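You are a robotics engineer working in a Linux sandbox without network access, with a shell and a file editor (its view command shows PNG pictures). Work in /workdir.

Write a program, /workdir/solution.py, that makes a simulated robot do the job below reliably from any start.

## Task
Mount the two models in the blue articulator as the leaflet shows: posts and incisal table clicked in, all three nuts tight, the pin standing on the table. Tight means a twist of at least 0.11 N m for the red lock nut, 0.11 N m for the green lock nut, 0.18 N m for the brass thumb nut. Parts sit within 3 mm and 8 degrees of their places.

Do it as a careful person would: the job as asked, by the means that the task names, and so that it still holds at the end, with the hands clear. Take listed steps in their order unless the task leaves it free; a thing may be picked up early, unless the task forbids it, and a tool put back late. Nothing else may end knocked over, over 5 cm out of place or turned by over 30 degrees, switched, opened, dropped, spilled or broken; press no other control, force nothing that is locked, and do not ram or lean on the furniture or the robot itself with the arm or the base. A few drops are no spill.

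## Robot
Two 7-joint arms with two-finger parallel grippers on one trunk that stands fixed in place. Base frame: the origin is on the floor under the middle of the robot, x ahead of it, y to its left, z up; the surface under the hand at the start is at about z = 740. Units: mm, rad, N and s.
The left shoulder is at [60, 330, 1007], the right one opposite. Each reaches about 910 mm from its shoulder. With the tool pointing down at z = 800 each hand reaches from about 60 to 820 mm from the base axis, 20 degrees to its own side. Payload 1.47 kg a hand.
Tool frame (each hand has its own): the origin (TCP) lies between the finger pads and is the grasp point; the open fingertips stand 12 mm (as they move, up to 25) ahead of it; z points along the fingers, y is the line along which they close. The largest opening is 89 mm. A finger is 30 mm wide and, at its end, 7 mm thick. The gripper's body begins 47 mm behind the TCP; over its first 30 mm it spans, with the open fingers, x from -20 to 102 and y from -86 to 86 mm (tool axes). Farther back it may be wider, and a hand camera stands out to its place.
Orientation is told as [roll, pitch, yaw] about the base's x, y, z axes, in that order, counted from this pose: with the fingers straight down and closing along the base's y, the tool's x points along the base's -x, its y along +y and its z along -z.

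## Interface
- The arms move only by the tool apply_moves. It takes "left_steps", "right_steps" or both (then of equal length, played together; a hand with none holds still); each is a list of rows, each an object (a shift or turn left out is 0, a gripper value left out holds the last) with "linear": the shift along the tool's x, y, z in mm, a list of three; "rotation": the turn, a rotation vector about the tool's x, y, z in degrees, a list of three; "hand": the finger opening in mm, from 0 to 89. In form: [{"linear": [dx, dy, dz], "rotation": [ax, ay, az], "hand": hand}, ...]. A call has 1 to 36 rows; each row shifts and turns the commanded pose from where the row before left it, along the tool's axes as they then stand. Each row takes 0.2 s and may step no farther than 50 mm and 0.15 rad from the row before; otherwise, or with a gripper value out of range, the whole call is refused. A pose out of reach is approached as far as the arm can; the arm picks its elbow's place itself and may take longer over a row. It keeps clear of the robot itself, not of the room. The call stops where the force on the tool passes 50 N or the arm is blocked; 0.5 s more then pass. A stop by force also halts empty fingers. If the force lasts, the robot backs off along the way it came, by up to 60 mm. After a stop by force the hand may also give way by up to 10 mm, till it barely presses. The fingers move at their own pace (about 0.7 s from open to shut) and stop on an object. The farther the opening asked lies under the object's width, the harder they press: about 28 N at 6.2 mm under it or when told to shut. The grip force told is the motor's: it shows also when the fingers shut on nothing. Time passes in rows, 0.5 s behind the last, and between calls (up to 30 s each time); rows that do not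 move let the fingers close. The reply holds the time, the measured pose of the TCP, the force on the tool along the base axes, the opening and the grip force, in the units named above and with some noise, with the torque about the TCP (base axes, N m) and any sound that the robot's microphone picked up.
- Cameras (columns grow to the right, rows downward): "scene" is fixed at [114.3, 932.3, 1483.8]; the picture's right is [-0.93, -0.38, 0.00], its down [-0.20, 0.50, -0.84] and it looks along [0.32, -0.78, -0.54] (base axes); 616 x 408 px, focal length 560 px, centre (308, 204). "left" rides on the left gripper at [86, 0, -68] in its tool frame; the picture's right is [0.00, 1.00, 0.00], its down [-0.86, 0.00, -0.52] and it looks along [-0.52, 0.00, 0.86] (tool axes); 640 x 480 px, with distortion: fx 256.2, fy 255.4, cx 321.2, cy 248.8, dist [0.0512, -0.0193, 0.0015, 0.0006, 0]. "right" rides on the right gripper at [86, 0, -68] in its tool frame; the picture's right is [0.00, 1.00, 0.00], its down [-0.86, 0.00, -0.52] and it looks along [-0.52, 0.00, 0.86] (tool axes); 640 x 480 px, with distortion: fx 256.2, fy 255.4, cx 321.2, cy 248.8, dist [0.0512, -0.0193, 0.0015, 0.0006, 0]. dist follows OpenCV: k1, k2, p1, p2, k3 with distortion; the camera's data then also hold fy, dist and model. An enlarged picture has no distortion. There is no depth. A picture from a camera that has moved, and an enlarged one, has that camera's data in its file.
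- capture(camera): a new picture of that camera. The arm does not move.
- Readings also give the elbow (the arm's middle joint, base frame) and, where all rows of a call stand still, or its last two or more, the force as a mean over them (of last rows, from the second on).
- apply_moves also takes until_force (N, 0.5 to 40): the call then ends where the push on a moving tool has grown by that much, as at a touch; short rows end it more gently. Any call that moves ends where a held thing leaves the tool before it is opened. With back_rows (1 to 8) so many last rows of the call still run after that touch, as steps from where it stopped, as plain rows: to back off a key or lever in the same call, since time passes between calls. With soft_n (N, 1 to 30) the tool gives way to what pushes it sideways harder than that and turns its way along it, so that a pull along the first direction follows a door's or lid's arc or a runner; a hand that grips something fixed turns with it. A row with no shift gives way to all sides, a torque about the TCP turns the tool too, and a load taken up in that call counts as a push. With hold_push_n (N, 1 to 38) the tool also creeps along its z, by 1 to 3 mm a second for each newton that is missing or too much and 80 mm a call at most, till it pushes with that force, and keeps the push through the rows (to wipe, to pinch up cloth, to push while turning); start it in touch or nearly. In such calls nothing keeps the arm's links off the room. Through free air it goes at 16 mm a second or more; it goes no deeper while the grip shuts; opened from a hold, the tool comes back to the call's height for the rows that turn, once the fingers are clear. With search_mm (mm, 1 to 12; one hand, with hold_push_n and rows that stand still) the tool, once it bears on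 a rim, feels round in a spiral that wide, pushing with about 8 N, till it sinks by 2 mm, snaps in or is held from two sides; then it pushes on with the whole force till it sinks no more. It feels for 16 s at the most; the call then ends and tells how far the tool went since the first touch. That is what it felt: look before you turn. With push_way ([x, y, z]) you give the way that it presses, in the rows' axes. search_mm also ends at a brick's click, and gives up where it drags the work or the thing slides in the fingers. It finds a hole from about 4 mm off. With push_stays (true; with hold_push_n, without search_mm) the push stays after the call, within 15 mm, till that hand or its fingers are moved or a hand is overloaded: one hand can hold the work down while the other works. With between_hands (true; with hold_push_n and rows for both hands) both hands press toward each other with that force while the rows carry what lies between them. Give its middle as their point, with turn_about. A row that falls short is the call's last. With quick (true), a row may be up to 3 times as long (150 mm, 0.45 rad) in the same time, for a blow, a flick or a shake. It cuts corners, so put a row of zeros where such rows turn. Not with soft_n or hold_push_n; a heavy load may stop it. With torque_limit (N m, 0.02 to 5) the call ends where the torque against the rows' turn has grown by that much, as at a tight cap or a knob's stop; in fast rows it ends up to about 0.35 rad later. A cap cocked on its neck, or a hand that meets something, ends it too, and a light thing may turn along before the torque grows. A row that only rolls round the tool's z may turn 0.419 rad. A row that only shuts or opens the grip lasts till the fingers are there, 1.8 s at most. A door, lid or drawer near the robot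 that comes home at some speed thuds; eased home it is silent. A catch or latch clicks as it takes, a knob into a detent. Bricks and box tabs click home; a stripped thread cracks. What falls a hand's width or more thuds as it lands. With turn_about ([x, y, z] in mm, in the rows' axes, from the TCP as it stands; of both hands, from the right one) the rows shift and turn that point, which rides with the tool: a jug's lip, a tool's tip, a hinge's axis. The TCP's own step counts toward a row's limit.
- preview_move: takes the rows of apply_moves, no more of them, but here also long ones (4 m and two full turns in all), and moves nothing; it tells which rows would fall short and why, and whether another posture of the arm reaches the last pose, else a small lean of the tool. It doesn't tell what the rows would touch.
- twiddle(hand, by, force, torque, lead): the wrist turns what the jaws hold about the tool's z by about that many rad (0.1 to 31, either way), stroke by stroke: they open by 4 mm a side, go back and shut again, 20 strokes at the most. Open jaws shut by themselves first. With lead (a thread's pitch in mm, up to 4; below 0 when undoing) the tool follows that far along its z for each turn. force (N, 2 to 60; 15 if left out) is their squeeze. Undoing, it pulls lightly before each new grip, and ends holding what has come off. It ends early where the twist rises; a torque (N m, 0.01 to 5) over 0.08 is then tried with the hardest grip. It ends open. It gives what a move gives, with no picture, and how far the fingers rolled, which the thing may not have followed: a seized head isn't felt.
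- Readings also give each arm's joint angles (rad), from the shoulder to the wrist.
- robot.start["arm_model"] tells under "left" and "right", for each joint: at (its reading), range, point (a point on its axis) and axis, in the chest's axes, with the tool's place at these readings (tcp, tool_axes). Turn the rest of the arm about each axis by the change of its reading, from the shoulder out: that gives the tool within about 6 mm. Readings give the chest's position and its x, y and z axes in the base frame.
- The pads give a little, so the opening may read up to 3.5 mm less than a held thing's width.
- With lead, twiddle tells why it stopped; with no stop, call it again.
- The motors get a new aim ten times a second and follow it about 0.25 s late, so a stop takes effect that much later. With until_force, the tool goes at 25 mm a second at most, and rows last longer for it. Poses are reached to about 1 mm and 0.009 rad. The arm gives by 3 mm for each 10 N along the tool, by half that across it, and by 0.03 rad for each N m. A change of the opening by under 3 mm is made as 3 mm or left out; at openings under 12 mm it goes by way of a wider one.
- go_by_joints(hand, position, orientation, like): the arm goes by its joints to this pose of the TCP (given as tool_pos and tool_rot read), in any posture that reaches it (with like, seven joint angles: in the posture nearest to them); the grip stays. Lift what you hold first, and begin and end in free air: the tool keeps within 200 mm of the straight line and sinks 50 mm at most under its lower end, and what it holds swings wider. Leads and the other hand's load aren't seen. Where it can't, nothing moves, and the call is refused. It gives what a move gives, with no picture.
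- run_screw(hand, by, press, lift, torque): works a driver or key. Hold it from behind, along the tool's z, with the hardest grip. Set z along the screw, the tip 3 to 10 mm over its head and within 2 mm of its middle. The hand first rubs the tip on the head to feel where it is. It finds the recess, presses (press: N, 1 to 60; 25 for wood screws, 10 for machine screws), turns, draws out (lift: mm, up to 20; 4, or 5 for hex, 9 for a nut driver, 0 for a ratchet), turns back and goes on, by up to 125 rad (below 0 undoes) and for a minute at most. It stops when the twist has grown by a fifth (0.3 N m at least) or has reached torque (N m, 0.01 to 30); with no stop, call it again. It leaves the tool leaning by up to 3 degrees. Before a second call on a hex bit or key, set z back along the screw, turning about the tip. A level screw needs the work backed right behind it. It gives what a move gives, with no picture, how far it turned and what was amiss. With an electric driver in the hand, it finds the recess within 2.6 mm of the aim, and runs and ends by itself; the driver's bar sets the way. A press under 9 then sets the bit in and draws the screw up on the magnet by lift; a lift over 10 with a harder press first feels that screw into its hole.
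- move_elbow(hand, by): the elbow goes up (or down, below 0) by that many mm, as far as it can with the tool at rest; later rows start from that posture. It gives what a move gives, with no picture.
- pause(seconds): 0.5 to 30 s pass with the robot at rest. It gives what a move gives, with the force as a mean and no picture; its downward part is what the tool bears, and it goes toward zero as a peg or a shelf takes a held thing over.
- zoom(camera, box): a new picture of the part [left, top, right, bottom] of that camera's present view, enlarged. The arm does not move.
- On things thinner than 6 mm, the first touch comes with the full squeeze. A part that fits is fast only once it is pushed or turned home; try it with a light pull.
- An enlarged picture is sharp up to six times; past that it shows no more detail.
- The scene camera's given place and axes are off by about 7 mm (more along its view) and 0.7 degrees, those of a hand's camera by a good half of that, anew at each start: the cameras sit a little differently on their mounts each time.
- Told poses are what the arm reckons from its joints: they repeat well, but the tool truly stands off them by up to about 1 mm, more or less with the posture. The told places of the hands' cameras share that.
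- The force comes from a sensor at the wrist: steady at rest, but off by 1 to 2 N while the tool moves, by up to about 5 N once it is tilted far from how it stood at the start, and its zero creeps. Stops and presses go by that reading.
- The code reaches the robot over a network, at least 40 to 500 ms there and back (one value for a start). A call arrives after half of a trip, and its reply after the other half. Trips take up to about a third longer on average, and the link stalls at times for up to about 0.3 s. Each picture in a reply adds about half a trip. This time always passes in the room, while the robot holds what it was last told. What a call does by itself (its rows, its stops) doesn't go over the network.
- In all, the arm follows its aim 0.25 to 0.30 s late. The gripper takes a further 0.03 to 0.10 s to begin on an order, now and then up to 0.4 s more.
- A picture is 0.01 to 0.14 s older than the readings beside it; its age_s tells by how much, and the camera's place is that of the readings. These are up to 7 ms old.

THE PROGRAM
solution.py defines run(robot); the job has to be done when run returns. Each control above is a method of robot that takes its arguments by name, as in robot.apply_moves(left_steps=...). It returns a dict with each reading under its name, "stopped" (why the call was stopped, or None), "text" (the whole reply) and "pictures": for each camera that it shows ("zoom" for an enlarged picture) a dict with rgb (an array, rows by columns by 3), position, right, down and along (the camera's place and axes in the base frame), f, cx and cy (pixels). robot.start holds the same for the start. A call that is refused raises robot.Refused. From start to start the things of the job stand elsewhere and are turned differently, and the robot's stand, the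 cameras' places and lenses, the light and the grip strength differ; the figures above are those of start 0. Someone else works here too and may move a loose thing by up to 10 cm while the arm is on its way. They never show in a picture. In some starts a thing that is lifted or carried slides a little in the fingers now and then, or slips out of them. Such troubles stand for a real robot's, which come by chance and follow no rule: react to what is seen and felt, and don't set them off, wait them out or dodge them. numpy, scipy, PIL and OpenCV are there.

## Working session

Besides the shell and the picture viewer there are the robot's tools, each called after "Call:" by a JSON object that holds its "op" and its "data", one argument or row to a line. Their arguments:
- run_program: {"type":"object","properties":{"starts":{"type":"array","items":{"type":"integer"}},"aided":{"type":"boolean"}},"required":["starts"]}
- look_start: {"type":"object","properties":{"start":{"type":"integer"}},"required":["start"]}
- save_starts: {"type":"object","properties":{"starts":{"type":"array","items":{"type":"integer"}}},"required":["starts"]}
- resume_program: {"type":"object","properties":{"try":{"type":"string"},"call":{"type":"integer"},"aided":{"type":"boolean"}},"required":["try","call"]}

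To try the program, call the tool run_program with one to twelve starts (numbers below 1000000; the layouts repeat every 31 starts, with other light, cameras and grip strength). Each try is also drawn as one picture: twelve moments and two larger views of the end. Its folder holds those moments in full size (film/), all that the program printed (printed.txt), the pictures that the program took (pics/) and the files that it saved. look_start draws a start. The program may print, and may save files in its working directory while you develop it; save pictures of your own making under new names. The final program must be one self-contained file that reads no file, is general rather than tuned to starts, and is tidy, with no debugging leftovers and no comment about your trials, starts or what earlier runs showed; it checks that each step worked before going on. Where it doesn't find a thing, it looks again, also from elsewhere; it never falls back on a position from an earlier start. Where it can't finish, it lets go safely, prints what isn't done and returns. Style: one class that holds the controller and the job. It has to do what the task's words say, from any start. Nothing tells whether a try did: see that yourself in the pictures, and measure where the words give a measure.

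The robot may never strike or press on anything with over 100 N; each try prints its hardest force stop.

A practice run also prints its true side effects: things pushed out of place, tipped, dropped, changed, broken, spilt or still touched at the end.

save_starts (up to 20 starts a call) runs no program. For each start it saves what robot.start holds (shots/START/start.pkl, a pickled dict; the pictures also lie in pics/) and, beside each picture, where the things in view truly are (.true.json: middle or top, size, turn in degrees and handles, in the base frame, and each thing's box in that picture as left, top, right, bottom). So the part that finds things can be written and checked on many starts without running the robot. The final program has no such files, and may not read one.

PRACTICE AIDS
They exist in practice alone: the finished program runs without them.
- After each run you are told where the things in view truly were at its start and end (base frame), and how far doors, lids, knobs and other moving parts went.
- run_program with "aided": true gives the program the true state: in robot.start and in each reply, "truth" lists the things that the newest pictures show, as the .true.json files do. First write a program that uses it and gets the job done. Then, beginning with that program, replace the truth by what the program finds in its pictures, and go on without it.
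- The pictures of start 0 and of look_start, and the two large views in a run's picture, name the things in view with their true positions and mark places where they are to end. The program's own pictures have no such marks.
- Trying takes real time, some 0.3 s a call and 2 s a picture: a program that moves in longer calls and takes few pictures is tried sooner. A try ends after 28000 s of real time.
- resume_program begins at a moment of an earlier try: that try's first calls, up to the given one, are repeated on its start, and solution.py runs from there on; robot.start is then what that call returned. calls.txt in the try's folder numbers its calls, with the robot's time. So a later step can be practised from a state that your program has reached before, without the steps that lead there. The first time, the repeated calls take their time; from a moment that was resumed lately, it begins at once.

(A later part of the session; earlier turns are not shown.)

Call:
{"op": "run_program", "data": {
  "starts": [93,94,95,96,97,100,103,104,105,106,107,108],
  "aided": true
}}

```text
start 93: the program ran to its end; ended at 1515 s after 507 calls; force stops 0; side effects: none; picture: runs/038_start93/film.png
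truly, at the start (base frame, mm): articulator frame middle [556.0, -57.0, 750.0], turned -84.0 degrees; incisal pin middle [695.0, 70.0, 789.0], turned -105.0 degrees; black mounting plate middle [565.0, 76.0, 746.0], turned -110.0 degrees; white mounting plate middle [596.0, 182.0, 755.0], turned -55.0 degrees; yellow lower model middle [397.0, 199.0, 752.0], turned 79.0 degrees; purple bite record middle [401.0, -307.0, 744.0], turned 52.0 degrees; green upper model middle [722.0, -86.0, 754.0], turned -23.0 degrees; upper arm middle [618.0, -245.0, 748.0], turned 172.0 degrees; red post middle [710.0, 115.0, 793.0], turned -105.0 degrees; red lock nut middle [421.0, -68.0, 747.0], turned 64.0 degrees; green post middle [723.0, 165.0, 793.0], turned -105.0 degrees; green lock nut middle [467.0, 70.0, 747.0], turned 162.0 degrees; incisal table middle [506.0, -157.0, 747.0], turned -2.0 degrees; brass thumb nut middle [361.0, -57.0, 747.0], turned 157.0 degrees; yellow silicone ring middle [584.0, 345.0, 767.0], turned -90.0 degrees; small steel ring middle [499.0, 345.0, 767.0], turned -90.0 degrees
truly, at the end (base frame, mm): articulator frame middle [557.0, -57.0, 750.0], turned -85.0 degrees; incisal pin middle [501.0, -63.0, 810.0], turned -56.0 degrees; black mounting plate middle [563.0, -57.0, 758.0], turned -86.0 degrees; white mounting plate middle [563.0, -57.0, 824.0], turned -90.0 degrees; yellow lower model middle [562.0, -57.0, 772.0], turned -87.0 degrees; green upper model middle [562.0, -58.0, 800.0], turned -90.0 degrees; upper arm middle [554.0, -58.0, 825.0], turned -85.0 degrees; red post middle [612.0, -6.0, 791.0], turned -85.0 degrees; red lock nut middle [619.0, -5.0, 833.0], turned 14.0 degrees; green post middle [620.0, -98.0, 791.0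], turned -85.0 degrees; green lock nut middle [627.0, -97.0, 833.0], turned 107.0 degrees; left incisor segment middle [520.0, -486.0, 765.0], turned -90.0 degrees; bridge die middle [519.0, -452.0, 763.0], turned -90.0 degrees; large steel ring middle [499.0, 425.0, 767.0], turned -90.0 degrees; three-tooth segment middle [520.0, -418.0, 765.0], turned -90.0 degrees; ring carrier middle [549.0, 560.0, 747.0], turned -90.0 degrees
All parts are mounted.
t=1514.5 real=2447 calls=507;

start 94: the program ran to its end; ended at 1530 s after 560 calls; force stops 0; side effects: none; picture: runs/038_start94/film.png
truly, at the start (base frame, mm): articulator frame middle [698.0, -184.0, 750.0], turned -94.0 degrees; incisal pin middle [809.0, 17.0, 789.0], turned -62.0 degrees; black mounting plate middle [509.0, -201.0, 746.0], turned 110.0 degrees; white mounting plate middle [594.0, -74.0, 755.0], turned 8.0 degrees; yellow lower model middle [473.0, 47.0, 752.0], turned -131.0 degrees; purple bite record middle [656.0, -465.0, 744.0], turned 171.0 degrees; green upper model middle [668.0, 61.0, 754.0], turned 28.0 degrees; upper arm middle [754.0, -354.0, 748.0], turned -91.0 degrees; red post middle [789.0, 60.0, 793.0], turned -62.0 degrees; red lock nut middle [595.0, -294.0, 747.0], turned 19.0 degrees; green post middle [765.0, 106.0, 793.0], turned -62.0 degrees; green lock nut middle [489.0, -350.0, 747.0], turned 19.0 degrees; incisal table middle [521.0, -479.0, 747.0], turned -144.0 degrees; brass thumb nut middle [488.0, -127.0, 747.0], turned -92.0 degrees; small steel ring middle [599.0, 195.0, 767.0], turned -90.0 degrees; premolar die middle [619.0, -534.0, 763.0], turned -90.0 degrees
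truly, at the end (base frame, mm): articulator frame middle [656.0, -191.0, 750.0], turned -97.0 degrees; incisal pin middle [601.0, -185.0, 810.0], turned -37.0 degrees; black mounting plate middle [663.0, -192.0, 758.0], turned 83.0 degrees; white mounting plate middle [663.0, -193.0, 824.0], turned -102.0 degrees; yellow lower model middle [662.0, -193.0, 772.0], turned -98.0 degrees; purple bite record middle [659.0, -192.0, 784.0], turned -100.0 degrees; green upper model middle [661.0, -193.0, 800.0], turned -101.0 degrees; upper arm middle [654.0, -192.0, 825.0], turned -97.0 degrees; red post middle [721.0, -152.0, 791.0], turned -97.0 degrees; red lock nut middle [728.0, -153.0, 833.0], turned -48.0 degrees; green post middle [710.0, -244.0, 791.0], turned -97.0 degrees; green lock nut middle [717.0, -245.0, 833.0], turned -51.0 degrees; incisal table middle [601.0, -185.0, 760.0], turned 83.0 degrees; brass thumb nut middle [663.0, -193.0, 832.0], turned -77.0 degrees; premolar die middle [619.0, -534.0, 763.0], turned -90.0 degrees; three-tooth segment middle [619.0, -569.0, 765.0], turned -90.0 degrees
All parts are mounted.
t=1530.3 real=2661 calls=560; #73 shift [-45. -10.] []; #192 aside upper model; #202 fly short 1 mm; #227 hunt upper model True lean 0; #305 hunt green post True lean 0; #305 set_in failed green post

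start 95: the program ran to its end; ended at 1551 s after 605 calls; force stops 0; side effects: none; picture: runs/038_start95/film.png
truly, at the start (base frame, mm): articulator frame middle [666.0, 50.0, 750.0], turned -92.0 degrees; incisal pin middle [774.0, 186.0, 789.0], turned -63.0 degrees; black mounting plate middle [479.0, 59.0, 746.0], turned -13.0 degrees; white mounting plate middle [607.0, 155.0, 755.0], turned 88.0 degrees; yellow lower model middle [552.0, 254.0, 752.0], turned -61.0 degrees; purple bite record middle [418.0, -98.0, 744.0], turned -87.0 degrees; green upper model middle [805.0, -42.0, 754.0], turned -56.0 degrees; upper arm middle [720.0, -205.0, 748.0], turned 91.0 degrees; red post middle [755.0, 229.0, 793.0], turned -63.0 degrees; red lock nut middle [550.0, 83.0, 747.0], turned 86.0 degrees; green post middle [731.0, 275.0, 793.0], turned -63.0 degrees; green lock nut middle [832.0, -172.0, 747.0], turned 140.0 degrees; incisal table middle [558.0, -124.0, 747.0], turned -20.0 degrees; brass thumb nut middle [657.0, -97.0, 747.0], turned 117.0 degrees; small steel ring middle [599.0, 395.0, 767.0], turned -90.0 degrees; post rack middle [752.0, 228.0, 752.0], turned -63.0 degrees
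truly, at the end (base frame, mm): articulator frame middle [613.0, 23.0, 750.0], turned -91.0 degrees; incisal pin middle [557.0, 27.0, 810.0], turned -31.0 degrees; black mounting plate middle [620.0, 23.0, 758.0], turned -92.0 degrees; white mounting plate middle [620.0, 24.0, 824.0], turned -96.0 degrees; yellow lower model middle [618.0, 23.0, 772.0], turned -92.0 degrees; purple bite record middle [615.0, 24.0, 784.0], turned -94.0 degrees; green upper model middle [618.0, 24.0, 800.0], turned -96.0 degrees; upper arm middle [611.0, 25.0, 825.0], turned -92.0 degrees; red post middle [673.0, 68.0, 791.0], turned -91.0 degrees; red lock nut middle [681.0, 68.0, 833.0], turned -65.0 degrees; green post middle [672.0, -24.0, 791.0], turned -91.0 degrees; green lock nut middle [679.0, -24.0, 833.0], turned 138.0 degrees; incisal table middle [558.0, 23.0, 760.0], turned 89.0 degrees; brass thumb nut middle [620.0, 24.0, 832.0], turned -137.0 degrees; large steel ring middle [599.0, 475.0, 767.0], turned -90.0 degrees; left incisor segment middle [619.0, -436.0, 765.0], turned -90.0 degrees
All parts are mounted.
t=1551.3 real=2568 calls=605; #76 shift [-55. -30.] []; #201 aside upper model; #386 aside green nut

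start 96: the program ran to its end; ended at 2580 s after 1029 calls; force stops 0; side effects: ar pin on the floor; picture: runs/038_start96/film.png
truly, at the start (base frame, mm): articulator frame middle [716.0, -276.0, 750.0], turned -91.0 degrees; incisal pin middle [750.0, -85.0, 789.0], turned -87.0 degrees; black mounting plate middle [407.0, -75.0, 746.0], turned -46.0 degrees; white mounting plate middle [627.0, 122.0, 755.0], turned 72.0 degrees; yellow lower model middle [636.0, 29.0, 752.0], turned -94.0 degrees; purple bite record middle [494.0, -80.0, 744.0], turned -86.0 degrees; green upper model middle [606.0, -113.0, 754.0], turned -100.0 degrees; upper arm middle [775.0, -438.0, 748.0], turned -135.0 degrees; red post middle [750.0, -39.0, 793.0], turned -87.0 degrees; red lock nut middle [457.0, -278.0, 747.0], turned 30.0 degrees; green post middle [747.0, 13.0, 793.0], turned -87.0 degrees; green lock nut middle [536.0, -310.0, 747.0], turned 133.0 degrees; incisal table middle [437.0, -345.0, 747.0], turned -41.0 degrees; brass thumb nut middle [602.0, -221.0, 747.0], turned 154.0 degrees; premolar die middle [619.0, -534.0, 763.0], turned -90.0 degrees; three-tooth segment middle [620.0, -568.0, 765.0], turned -90.0 degrees
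truly, at the end (base frame, mm): articulator frame middle [675.0, -276.0, 750.0], turned -92.0 degrees; incisal pin middle [-72.0, -1061.0, 5.0], turned -74.0 degrees; black mounting plate middle [681.0, -277.0, 758.0], turned 88.0 degrees; white mounting plate middle [682.0, -277.0, 824.0], turned 83.0 degrees; yellow lower model middle [681.0, -277.0, 772.0], turned -93.0 degrees; purple bite record middle [678.0, -277.0, 784.0], turned -94.0 degrees; green upper model middle [681.0, -277.0, 800.0], turned -97.0 degrees; upper arm middle [673.0, -277.0, 825.0], turned -92.0 degrees; red post middle [736.0, -232.0, 791.0], turned -92.0 degrees; red lock nut middle [743.0, -233.0, 833.0], turned -32.0 degrees; green post middle [733.0, -324.0, 791.0], turned -92.0 degrees; green lock nut middle [740.0, -325.0, 833.0], turned 72.0 degrees; incisal table middle [619.0, -274.0, 760.0], turned 178.0 degrees; brass thumb nut middle [682.0, -277.0, 832.0], turned 115.0 degrees; premolar die middle [619.0, -534.0, 763.0], turned -90.0 degrees; three-tooth segment middle [620.0, -568.0, 765.0], turned -90.0 degrees
Stopped: cannot find the frame. Not done: pin
t=2580.1 real=3762 calls=1023; #67 shift [-45.   0.] []; #221 aside white plate; #511 pick failed pin; #521 held pin 0.68 21mm 17deg; #547 search pin; #554 held pin 0.43 20mm 17deg; #579 held pin 0.52 10mm 7deg; #599 put back pin; #639 hunt pin True lean 87; #639 set_in failed pin; #650 held pin 0.32 1mm 1deg; #652 put back pin; #656 held pin 0.25 0mm 0deg; #693 hunt pin True lean 86; #693 set_in failed pin; #702 fly short 65 mm; #707 fly short 116 mm; #711 survey ['frame']; #741 fly short 2 mm; #755 survey ['frame']; #780 put back pin; #833 hunt pin False lean 0; #880 hunt pin False lean 0; #926 hunt pin False lean 0;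 #973 hunt pin False lean 0; #1021 hunt pin True lean 180

start 97: the program ran to its end; ended at 1492 s after 564 calls; force stops 0; side effects: none; picture: runs/038_start97/film.png
truly, at the start (base frame, mm): articulator frame middle [628.0, 8.0, 750.0], turned -89.0 degrees; incisal pin middle [700.0, 112.0, 789.0], turned -99.0 degrees; black mounting plate middle [468.0, 134.0, 746.0], turned 41.0 degrees; white mounting plate middle [708.0, 308.0, 755.0], turned 21.0 degrees; yellow lower model middle [571.0, 268.0, 752.0], turned -111.0 degrees; purple bite record middle [410.0, -134.0, 744.0], turned -14.0 degrees; green upper model middle [500.0, 36.0, 754.0], turned -76.0 degrees; upper arm middle [701.0, -231.0, 748.0], turned -99.0 degrees; red post middle [710.0, 157.0, 793.0], turned -99.0 degrees; red lock nut middle [777.0, 62.0, 747.0], turned 82.0 degrees; green post middle [718.0, 208.0, 793.0], turned -99.0 degrees; green lock nut middle [512.0, -264.0, 747.0], turned 67.0 degrees; incisal table middle [548.0, 134.0, 747.0], turned 152.0 degrees; brass thumb nut middle [742.0, -68.0, 747.0], turned 20.0 degrees; premolar die middle [569.0, -334.0, 763.0], turned -90.0 degrees; three-tooth segment middle [570.0, -368.0, 765.0], turned -90.0 degrees
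truly, at the end (base frame, mm): articulator frame middle [618.0, -1.0, 750.0], turned -89.0 degrees; incisal pin middle [562.0, 0.0, 810.0], turned 1.0 degrees; black mounting plate middle [624.0, -1.0, 758.0], turned 91.0 degrees; white mounting plate middle [624.0, 1.0, 824.0], turned 87.0 degrees; yellow lower model middle [623.0, -1.0, 772.0], turned -91.0 degrees; purple bite record middle [620.0, 0.0, 784.0], turned -92.0 degrees; green upper model middle [623.0, 0.0, 800.0], turned -93.0 degrees; upper arm middle [615.0, 1.0, 825.0], turned -89.0 degrees; red post middle [676.0, 46.0, 791.0], turned -89.0 degrees; red lock nut middle [683.0, 46.0, 833.0], turned 144.0 degrees; green post middle [678.0, -46.0, 791.0], turned -89.0 degrees; green lock nut middle [685.0, -46.0, 833.0], turned 44.0 degrees; incisal table middle [562.0, -3.0, 760.0], turned 92.0 degrees; brass thumb nut middle [624.0, 1.0, 832.0], turned -50.0 degrees; large steel ring middle [549.0, 475.0, 767.0], turned -90.0 degrees; left incisor segment middle [569.0, -436.0, 765.0], turned -90.0 degrees
All parts are mounted.
t=1491.9 real=2593 calls=564; #64 shift [-10. -10.] []; #394 aside red nut; #464 aside brass nut

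start 100: the program ran to its end; ended at 1386 s after 527 calls; force stops 0; side effects: none; picture: runs/038_start100/film.png
truly, at the start (base frame, mm): articulator frame middle [601.0, -82.0, 750.0], turned -87.0 degrees; incisal pin middle [753.0, -6.0, 789.0], turned -94.0 degrees; black mounting plate middle [434.0, -90.0, 746.0], turned 143.0 degrees; white mounting plate middle [594.0, 196.0, 755.0], turned 0.0 degrees; yellow lower model middle [383.0, 113.0, 752.0], turned -110.0 degrees; purple bite record middle [394.0, -214.0, 744.0], turned -69.0 degrees; green upper model middle [608.0, 54.0, 754.0], turned 64.0 degrees; upper arm middle [740.0, -293.0, 748.0], turned -90.0 degrees; red post middle [759.0, 41.0, 793.0], turned -94.0 degrees; red lock nut middle [591.0, -182.0, 747.0], turned 39.0 degrees; green post middle [762.0, 93.0, 793.0], turned -94.0 degrees; green lock nut middle [631.0, -338.0, 747.0], turned 128.0 degrees; incisal table middle [536.0, -240.0, 747.0], turned 0.0 degrees; brass thumb nut middle [471.0, 59.0, 747.0], turned -78.0 degrees; small steel ring middle [549.0, 295.0, 767.0], turned -90.0 degrees; yellow silicone ring middle [634.0, 295.0, 767.0], turned -90.0 degrees
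truly, at the end (base frame, mm): articulator frame middle [602.0, -81.0, 750.0], turned -88.0 degrees; incisal pin middle [545.0, -85.0, 810.0], turned -58.0 degrees; black mounting plate middle [608.0, -82.0, 758.0], turned -88.0 degrees; white mounting plate middle [608.0, -82.0, 824.0], turned 88.0 degrees; yellow lower model middle [607.0, -82.0, 772.0], turned -89.0 degrees; purple bite record middle [604.0, -82.0, 784.0], turned -90.0 degrees; green upper model middle [607.0, -82.0, 800.0], turned -92.0 degrees; upper arm middle [599.0, -82.0, 825.0], turned -87.0 degrees; red post middle [659.0, -33.0, 791.0], turned -88.0 degrees; red lock nut middle [666.0, -33.0, 833.0], turned 46.0 degrees; green post middle [663.0, -125.0, 791.0], turned -88.0 degrees; green lock nut middle [670.0, -125.0, 833.0], turned 70.0 degrees; incisal table middle [546.0, -84.0, 760.0], turned -88.0 degrees; brass thumb nut middle [607.0, -82.0, 832.0], turned -114.0 degrees; left incisor segment middle [570.0, -536.0, 765.0], turned -90.0 degrees; bridge die middle [569.0, -502.0, 763.0], turned -90.0 degrees
All parts are mounted.
t=1385.9 real=2377 calls=527; #496 held pin 0.69 11mm 9deg; #512 held pin 0.81 11mm 9deg

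start 103: the program ran to its end; ended at 1165 s after 464 calls; force stops 0; side effects: none; picture: runs/038_start103/film.png
truly, at the start (base frame, mm): articulator frame middle [609.0, -133.0, 750.0], turned -89.0 degrees; incisal pin middle [751.0, 124.0, 789.0], turned -65.0 degrees; black mounting plate middle [438.0, -183.0, 746.0], turned -34.0 degrees; white mounting plate middle [569.0, 206.0, 755.0], turned 58.0 degrees; yellow lower model middle [576.0, 86.0, 752.0], turned 159.0 degrees; purple bite record middle [400.0, -288.0, 744.0], turned -124.0 degrees; green upper model middle [482.0, -93.0, 754.0], turned -88.0 degrees; upper arm middle [623.0, -328.0, 748.0], turned -176.0 degrees; red post middle [734.0, 168.0, 793.0], turned -65.0 degrees; red lock nut middle [625.0, -31.0, 747.0], turned 78.0 degrees; green post middle [712.0, 215.0, 793.0], turned -65.0 degrees; green lock nut middle [753.0, -87.0, 747.0], turned -136.0 degrees; incisal table middle [751.0, -159.0, 747.0], turned 88.0 degrees; brass thumb nut middle [724.0, -346.0, 747.0], turned -8.0 degrees; small steel ring middle [549.0, 295.0, 767.0], turned -90.0 degrees; yellow silicone ring middle [634.0, 295.0, 767.0], turned -90.0 degrees
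truly, at the end (base frame, mm): articulator frame middle [610.0, -132.0, 750.0], turned -90.0 degrees; incisal pin middle [751.0, 124.0, 789.0], turned -65.0 degrees; black mounting plate middle [617.0, -133.0, 758.0], turned 90.0 degrees; white mounting plate middle [617.0, -132.0, 824.0], turned 91.0 degrees; yellow lower model middle [616.0, -133.0, 772.0], turned -91.0 degrees; purple bite record middle [613.0, -133.0, 784.0], turned -90.0 degrees; green upper model middle [616.0, -132.0, 800.0], turned -90.0 degrees; upper arm middle [608.0, -132.0, 825.0], turned -90.0 degrees; red post middle [669.0, -87.0, 791.0], turned -90.0 degrees; red lock nut middle [625.0, -31.0, 747.0], turned 78.0 degrees; green post middle [669.0, -179.0, 791.0], turned -90.0 degrees; green lock nut middle [676.0, -179.0, 833.0], turned 164.0 degrees; incisal table middle [554.0, -133.0, 760.0], turned 91.0 degrees; brass thumb nut middle [724.0, -346.0, 747.0], turned -8.0 degrees; left incisor segment middle [570.0, -536.0, 765.0], turned -90.0 degrees; bridge die middle [569.0, -502.0, 763.0], turned -90.0 degrees
Stopped: the green nut does not tighten. Not done: green nut, red nut, brass nut, pin
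t=1164.9 real=1771 calls=464; #213 aside white plate; #372 aside green nut

start 104: the program ran to its end; ended at 1355 s after 539 calls; force stops 0; side effects: none; picture: runs/038_start104/film.png
truly, at the start (base frame, mm): articulator frame middle [559.0, -208.0, 750.0], turned -83.0 degrees; incisal pin middle [587.0, -53.0, 789.0], turned -112.0 degrees; black mounting plate middle [382.0, -265.0, 746.0], turned 126.0 degrees; white mounting plate middle [728.0, -223.0, 755.0], turned -173.0 degrees; yellow lower model middle [434.0, 101.0, 752.0], turned 57.0 degrees; purple bite record middle [410.0, -418.0, 744.0], turned 152.0 degrees; green upper model middle [430.0, -14.0, 754.0], turned -143.0 degrees; upper arm middle [626.0, -387.0, 748.0], turned 22.0 degrees; red post middle [606.0, -11.0, 793.0], turned -112.0 degrees; red lock nut middle [418.0, -176.0, 747.0], turned -111.0 degrees; green post middle [626.0, 38.0, 793.0], turned -112.0 degrees; green lock nut middle [430.0, -117.0, 747.0], turned 165.0 degrees; incisal table middle [503.0, -377.0, 747.0], turned -8.0 degrees; brass thumb nut middle [729.0, -60.0, 747.0], turned -98.0 degrees; post rack middle [604.0, -10.0, 752.0], turned -112.0 degrees; small steel ring middle [499.0, 195.0, 767.0], turned -90.0 degrees
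truly, at the end (base frame, mm): articulator frame middle [560.0, -207.0, 750.0], turned -84.0 degrees; incisal pin middle [505.0, -215.0, 810.0], turned -114.0 degrees; black mounting plate middle [567.0, -207.0, 758.0], turned -84.0 degrees; white mounting plate middle [567.0, -209.0, 824.0], turned 91.0 degrees; yellow lower model middle [565.0, -208.0, 772.0], turned -85.0 degrees; green upper model middle [565.0, -208.0, 800.0], turned -88.0 degrees; upper arm middle [558.0, -209.0, 825.0], turned -85.0 degrees; red post middle [614.0, -156.0, 791.0], turned -84.0 degrees; red lock nut middle [621.0, -155.0, 833.0], turned -56.0 degrees; green post middle [624.0, -247.0, 791.0], turned -84.0 degrees; green lock nut middle [631.0, -246.0, 833.0], turned -154.0 degrees; incisal table middle [505.0, -214.0, 760.0], turned 6.0 degrees; brass thumb nut middle [567.0, -209.0, 832.0], turned 80.0 degrees; premolar die middle [519.0, -534.0, 763.0], turned -90.0 degrees; three-tooth segment middle [519.0, -569.0, 765.0], turned -90.0 degrees; bridge die middle [519.0, -602.0, 763.0], turned -90.0 degrees
All parts are mounted.
t=1354.9 real=2438 calls=539; #448 aside brass nut

start 105: the program ran to its end; ended at 1458 s after 539 calls; force stops 0; side effects: none; picture: runs/038_start105/film.png
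truly, at the start (base frame, mm): articulator frame middle [553.0, -172.0, 750.0], turned -89.0 degrees; incisal pin middle [708.0, 65.0, 789.0], turned -80.0 degrees; black mounting plate middle [415.0, -3.0, 746.0], turned -42.0 degrees; white mounting plate middle [433.0, 174.0, 755.0], turned -57.0 degrees; yellow lower model middle [512.0, 42.0, 752.0], turned -111.0 degrees; purple bite record middle [338.0, -298.0, 744.0], turned -78.0 degrees; green upper model middle [603.0, 75.0, 754.0], turned 96.0 degrees; upper arm middle [584.0, -353.0, 748.0], turned -75.0 degrees; red post middle [703.0, 112.0, 793.0], turned -80.0 degrees; red lock nut middle [694.0, -35.0, 747.0], turned 4.0 degrees; green post middle [694.0, 163.0, 793.0], turned -80.0 degrees; green lock nut middle [365.0, -112.0, 747.0], turned 10.0 degrees; incisal table middle [365.0, -205.0, 747.0], turned 146.0 degrees; brass thumb nut middle [693.0, -215.0, 747.0], turned 29.0 degrees; premolar die middle [519.0, -484.0, 763.0], turned -90.0 degrees; small steel ring middle [499.0, 245.0, 767.0], turned -90.0 degrees
truly, at the end (base frame, mm): articulator frame middle [554.0, -172.0, 750.0], turned -89.0 degrees; incisal pin middle [499.0, -173.0, 810.0], turned -29.0 degrees; black mounting plate middle [560.0, -172.0, 758.0], turned -89.0 degrees; white mounting plate middle [561.0, -173.0, 824.0], turned 87.0 degrees; yellow lower model middle [559.0, -172.0, 772.0], turned -90.0 degrees; purple bite record middle [556.0, -173.0, 784.0], turned -92.0 degrees; green upper model middle [559.0, -173.0, 800.0], turned -93.0 degrees; upper arm middle [552.0, -173.0, 825.0], turned -89.0 degrees; red post middle [612.0, -124.0, 791.0], turned -89.0 degrees; red lock nut middle [619.0,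 -124.0, 833.0], turned 7.0 degrees; green post middle [614.0, -216.0, 791.0], turned -89.0 degrees; green lock nut middle [622.0, -216.0, 833.0], turned -78.0 degrees; incisal table middle [498.0, -173.0, 760.0], turned 92.0 degrees; brass thumb nut middle [561.0, -173.0, 832.0], turned 52.0 degrees; three-tooth segment middle [520.0, -518.0, 765.0], turned -90.0 degrees; bridge die middle [519.0, -552.0, 763.0], turned -90.0 degrees
All parts are mounted.
t=1458.2 real=2451 calls=535;

start 106: the program ran to its end; ended at 1601 s after 571 calls; force stops 0; side effects: none; picture: runs/038_start106/film.png
truly, at the start (base frame, mm): articulator frame middle [615.0, 12.0, 750.0], turned -96.0 degrees; incisal pin middle [709.0, 214.0, 789.0], turned -96.0 degrees; black mounting plate middle [451.0, 182.0, 746.0], turned 55.0 degrees; white mounting plate middle [748.0, 78.0, 755.0], turned 97.0 degrees; yellow lower model middle [513.0, 281.0, 752.0], turned 28.0 degrees; purple bite record middle [753.0, -5.0, 744.0], turned 10.0 degrees; green upper model middle [614.0, 144.0, 754.0], turned -175.0 degrees; upper arm middle [652.0, -223.0, 748.0], turned -10.0 degrees; red post middle [717.0, 260.0, 793.0], turned -96.0 degrees; red lock nut middle [542.0, -156.0, 747.0], turned -145.0 degrees; green post middle [722.0, 312.0, 793.0], turned -96.0 degrees; green lock nut middle [505.0, 105.0, 747.0], turned 168.0 degrees; incisal table middle [449.0, -69.0, 747.0], turned 58.0 degrees; brass thumb nut middle [445.0, -228.0, 747.0], turned 34.0 degrees; small steel ring middle [549.0, 395.0, 767.0], turned -90.0 degrees; yellow silicone ring middle [634.0, 395.0, 767.0], turned -90.0 degrees
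truly, at the end (base frame, mm): articulator frame middle [616.0, 11.0, 750.0], turned -97.0 degrees; incisal pin middle [561.0, 19.0, 810.0], turned -96.0 degrees; black mounting plate middle [622.0, 11.0, 758.0], turned 83.0 degrees; white mounting plate middle [622.0, 11.0, 824.0], turned 78.0 degrees; yellow lower model middle [621.0, 11.0, 772.0], turned -98.0 degrees; purple bite record middle [618.0, 12.0, 784.0], turned -99.0 degrees; green upper model middle [621.0, 11.0, 800.0], turned -102.0 degrees; upper arm middle [614.0, 12.0, 825.0], turned -97.0 degrees; red post middle [681.0, 50.0, 791.0], turned -97.0 degrees; red lock nut middle [688.0, 49.0, 833.0], turned -150.0 degrees; green post middle [670.0, -41.0, 791.0], turned -97.0 degrees; green lock nut middle [677.0, -42.0, 833.0], turned -160.0 degrees; incisal table middle [561.0, 18.0, 760.0], turned 83.0 degrees; brass thumb nut middle [622.0, 11.0, 832.0], turned -73.0 degrees; large steel ring middle [549.0, 475.0, 767.0], turned -90.0 degrees; left incisor segment middle [569.0, -436.0, 765.0], turned -90.0 degrees
All parts are mounted.
t=1600.9 real=2693 calls=571; #154 aside bite record; #226 aside white plate; #400 pick failed green nut; #403 survey ['green nut']; #408 pick failed green nut

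start 107: the program ran to its end; ended at 2448 s after 976 calls; force stops 0; side effects: none; picture: runs/038_start107/film.png
truly, at the start (base frame, mm): articulator frame middle [662.0, -14.0, 750.0], turned -94.0 degrees; incisal pin middle [697.0, 188.0, 789.0], turned -99.0 degrees; black mounting plate middle [559.0, 142.0, 746.0], turned 49.0 degrees; white mounting plate middle [495.0, -131.0, 755.0], turned -9.0 degrees; yellow lower model middle [439.0, 78.0, 752.0], turned -86.0 degrees; purple bite record middle [466.0, -241.0, 744.0], turned 81.0 degrees; green upper model middle [660.0, 107.0, 754.0], turned -98.0 degrees; upper arm middle [636.0, -259.0, 748.0], turned 129.0 degrees; red post middle [707.0, 233.0, 793.0], turned -99.0 degrees; red lock nut middle [525.0, -14.0, 747.0], turned -7.0 degrees; green post middle [714.0, 285.0, 793.0], turned -99.0 degrees; green lock nut middle [801.0, -234.0, 747.0], turned -142.0 degrees; incisal table middle [823.0, -115.0, 747.0], turned -106.0 degrees; brass thumb nut middle [635.0, -129.0, 747.0], turned -111.0 degrees; premolar die middle [619.0, -384.0, 763.0], turned -90.0 degrees; three-tooth segment middle [620.0, -418.0, 765.0], turned -90.0 degrees
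truly, at the end (base frame, mm): articulator frame middle [617.0, -35.0, 750.0], turned -73.0 degrees; incisal pin middle [564.0, -51.0, 810.0], turned -149.0 degrees; black mounting plate middle [623.0, -33.0, 758.0], turned -74.0 degrees; white mounting plate middle [624.0, -34.0, 824.0], turned -78.0 degrees; yellow lower model middle [622.0, -34.0, 772.0], turned -75.0 degrees; purple bite record middle [619.0, -35.0, 784.0], turned -77.0 degrees; green upper model middle [622.0, -34.0, 800.0], turned -78.0 degrees; upper arm middle [615.0, -36.0, 825.0], turned -74.0 degrees; red post middle [660.0, 26.0, 791.0], turned -74.0 degrees; red lock nut middle [667.0, 28.0, 833.0], turned 137.0 degrees; green post middle [687.0, -62.0, 791.0], turned -73.0 degrees; green lock nut middle [694.0, -60.0, 833.0], turned -178.0 degrees; brass thumb nut middle [624.0, -34.0, 832.0], turned 46.0 degrees; left incisor segment middle [620.0, -486.0, 765.0], turned -90.0 degrees; large steel ring middle [599.0, 425.0, 767.0], turned -90.0 degrees; bridge die middle [619.0, -452.0, 763.0], turned -90.0 degrees
All parts are mounted.
t=2447.9 real=3773 calls=976; #67 shift [-50. -20.] []; #104 aside incisal table; #115 held incisal table 0.89 5mm 5deg; #213 aside upper model; #293 held green post 0.34 14mm 9deg; #294 put back green post; #297 held green post 0.36 0mm 0deg; #343 hunt green post False lean 0; #369 hunt green post True lean 90; #369 set_in failed green post; #369 aside green post; #430 survey ['rack']; #482 hunt red post True lean 0; #482 pick failed red post; #497 search red post; #555 hunt upper arm True lean 0; #555 set_in failed upper arm; #577 aside green nut; #797 survey ['rack']; #862 hunt pin False lean 0; #909 hunt pin False lean 0; #947 hunt pin True lean 5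; #947 pick failed pin

start 108: the program ran to its end; ended at 1595 s after 563 calls; force stops 0; side effects: none; picture: runs/038_start108/film.png
truly, at the start (base frame, mm): articulator frame middle [661.0, -23.0, 750.0], turned -104.0 degrees; incisal pin middle [676.0, 119.0, 789.0], turned -84.0 degrees; black mounting plate middle [375.0, 17.0, 746.0], turned 124.0 degrees; white mounting plate middle [721.0, 282.0, 755.0], turned 0.0 degrees; yellow lower model middle [400.0, 179.0, 752.0], turned -48.0 degrees; purple bite record middle [511.0, -32.0, 744.0], turned 146.0 degrees; green upper model middle [585.0, 247.0, 754.0], turned -163.0 degrees; upper arm middle [655.0, -190.0, 748.0], turned -81.0 degrees; red post middle [674.0, 166.0, 793.0], turned -84.0 degrees; red lock nut middle [475.0, 45.0, 747.0], turned -44.0 degrees; green post middle [669.0, 218.0, 793.0], turned -84.0 degrees; green lock nut middle [433.0, -177.0, 747.0], turned -83.0 degrees; incisal table middle [500.0, -287.0, 747.0], turned 155.0 degrees; brass thumb nut middle [534.0, -114.0, 747.0], turned -124.0 degrees; small steel ring middle [499.0, 345.0, 767.0], turned -90.0 degrees; yellow silicone ring middle [584.0, 345.0, 767.0], turned -90.0 degrees
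truly, at the end (base frame, mm): articulator frame middle [616.0, 2.0, 750.0], turned -95.0 degrees; incisal pin middle [561.0, 9.0, 810.0], turned -94.0 degrees; black mounting plate middle [622.0, 2.0, 758.0], turned 85.0 degrees; white mounting plate middle [622.0, 3.0, 824.0], turned -100.0 degrees; yellow lower model middle [622.0, 2.0, 772.0], turned -96.0 degrees; purple bite record middle [619.0, 3.0, 784.0], turned -97.0 degrees; green upper model middle [622.0, 3.0, 800.0], turned -100.0 degrees; upper arm middle [614.0, 4.0, 825.0], turned -95.0 degrees; red post middle [679.0, 43.0, 791.0], turned -95.0 degrees; red lock nut middle [686.0, 42.0, 833.0], turned -43.0 degrees; green post middle [672.0, -49.0, 791.0], turned -95.0 degrees; green lock nut middle [679.0, -49.0, 833.0], turned -148.0 degrees; incisal table middle [561.0, 6.0, 760.0], turned 176.0 degrees; brass thumb nut middle [622.0, 3.0, 832.0], turned 128.0 degrees; left incisor segment middle [520.0, -486.0, 765.0], turned -90.0 degrees; bridge die middle [519.0, -452.0, 763.0], turned -90.0 degrees
All parts are mounted.
t=1594.8 real=2764 calls=563; #68 shift [-50.  30.] []; #277 search green post; #532 does not sit pin
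```

```bash
cd /workdir; awk '/==== green nut/{c++} c>=2' runs/038_start103/log.txt | cut -c1-240 | head -60
```

```text
==== green nut: call 389 t=852.8
PICK green nut right lean 0 hand lean 0 turn 180 cost 7
  #391 measure green nut 0.71 [470.9 -59.4 740.3] rpy[-0.  -0.  29.9] d=[-0.   0.   0.3] err[0.9 0.6 0.3]
  #400 held green nut 0.94 change [-0.1 -0.7  0.1] rpy[-0.3 -0.4  0. ] w=24.1 err[0.5 0.2 0.6] tilt 1
  #401 measure frame 0.78 [ 617.  -131.9  740.6] rpy[  0.2  -0.1 -90.2] d=[-0.7  0.5  0.6] err[0.5 1.1 1.1] -0
  #402 measure green post 0.69 [ 666.9 -178.2  745. ] rpy[  0.2   0.  -90.4] d=[-0.2 -0.5 -0.2] err[ 0.9 -0.2  1. ] -0
  approach -0.0,-0.5 0.5,-0.7 -0.5,-0.3 0.8,0.2 -0.1,0.0
   #408 t=890.5 r  until_force=5 [676.6, -177.5, 860.2] F [-0.9, -0.9, 0.4] w 24.1 | stopped in row 13 (right hand): TOUCH; 
  touch [-0.   0.1  5.6] 0.3
  offset [-0.2  0.1  5.6] rpy[ 0.1  0.2 -0.2] F[-0.9 -0.9  0.4] bias -0.2
   #409 t=893.5 r  hold_push_n=2.8 soft_n=1 [676.6, -177.5, 860.1] F [-1.0, -0.9, 3.5] w 24.1 | 
  offset [-0.2  0.1  5.5] rpy[ 0.1  0.2 -0.2] F[-1.  -0.9  3.5] bias -0.2
   #414 t=906.3 r  hold_push_n=2.8 soft_n=1 [676.7, -178.2, 858.0] F [-1.2, -0.8, 3.8] w 24.1 | 
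   #415 t=968.0 r twiddle by=31 force=15 torque=0.08 lead=0.8 [676.8, -177.9, 855.1] F [-0.4, -0.7, -0.2] w 37.2 | fingers rolled: 18.85 / strokes: 7
   #416 t=1029.9 r twiddle by=31 force=15 torque=0.08 lead=0.8 [676.2, -178.0, 853.8] F [-0.4, -0.6, -0.2] w 37.2 | fingers rolled: 15.882 / strokes: 6
   #417 t=1054.1 r twiddle by=31 force=15 torque=0.08 lead=0.8 [676.9, -177.4, 853.3] F [-0.4, -0.6, 0.1] w 37.2 | fingers rolled: 2.304 / strokes: 3 / stopped: the twist at the wrist rose to the torque asked for
   #421 t=1062.8 r  hold_push_n=7.8 soft_n=2 [676.8, -177.5, 853.0] F [-3.3, -1.1, 8.7] w 24.9 | 
   #422 t=1065.9 r  hold_push_n=8 torque_limit=0.2 [676.7, -177.6, 853.0] F [-0.6, -0.2, 0.4] w 24.9 | stopped in row 7 (right hand): the torque grew by the amount asked; the commanded pose is now the measured one
  #426 measure frame 0.77 [ 617.  -131.5  740.4] rpy[  0.1   0.1 -90.3] d=[-0.4  0.   0.4] err[0.5 0.5 0.8] -0
  approach -0.5,-0.3 -0.7,0.1 -0.6,-0.2 -0.5,-0.2 0.7,0.1 -0.2,0.7 0.3,-0.6 -0.3,0.6
   #437 t=1095.2 r  until_force=5 [676.7, -177.3, 866.8] F [-0.7, -0.7, 1.0] w 8.1 | stopped in row 13 (right hand): TOUCH; 
  touch [-0.3  0.5  2. ] 0.2
  top felt green nut [-0.3 -0.5 -2. ] rpy[-0.1  0.1  0.1]
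   #444 t=1110.7 r  hold_push_n=3.1 soft_n=1 [676.3, -178.2, 856.2] F [-0.3, -1.2, 3.0] w 24.9 | 
   #445 t=1122.5 r twiddle by=31 force=15 torque=0.08 lead=0.8 [676.2, -178.3, 856.2] F [-0.6, -0.5, 0.2] w 37.5 | fingers rolled: 0.0 / strokes: 2 / stopped: the twist at the wrist rose to the torque asked for
   #449 t=1131.1 r  hold_push_n=8.1 soft_n=2 [676.8, -178.9, 856.4] F [-1.0, -1.3, 8.0] w 24.9 | 
   #450 t=1132.7 r  hold_push_n=8 torque_limit=0.2 [676.6, -178.9, 856.4] F [0.1, -1.0, 0.4] w 24.9 | stopped in row 3 (right hand): the torque grew by the amount asked; the commanded pose is now the measured one
  #454 measure frame 0.65 [ 617.1 -131.7  740.2] rpy[ -0.    0.1 -90.4] d=[0.2 0.1 0.2] err[0.6 0.3 0.7] -0
  approach 0.8,0.5 0.5,-0.3 0.1,0.1
   #460 t=1155.3 r  until_force=5 [677.2, -177.8, 866.9] F [-0.8, -0.3, 1.0] w 7.6 | stopped in row 15 (right hand): TOUCH; 
  touch [0.2 0.4 2.1] 0.2
  top felt green nut [ 0.2 -0.4 -2.1] rpy[ 0.   0.  -0.2]
```

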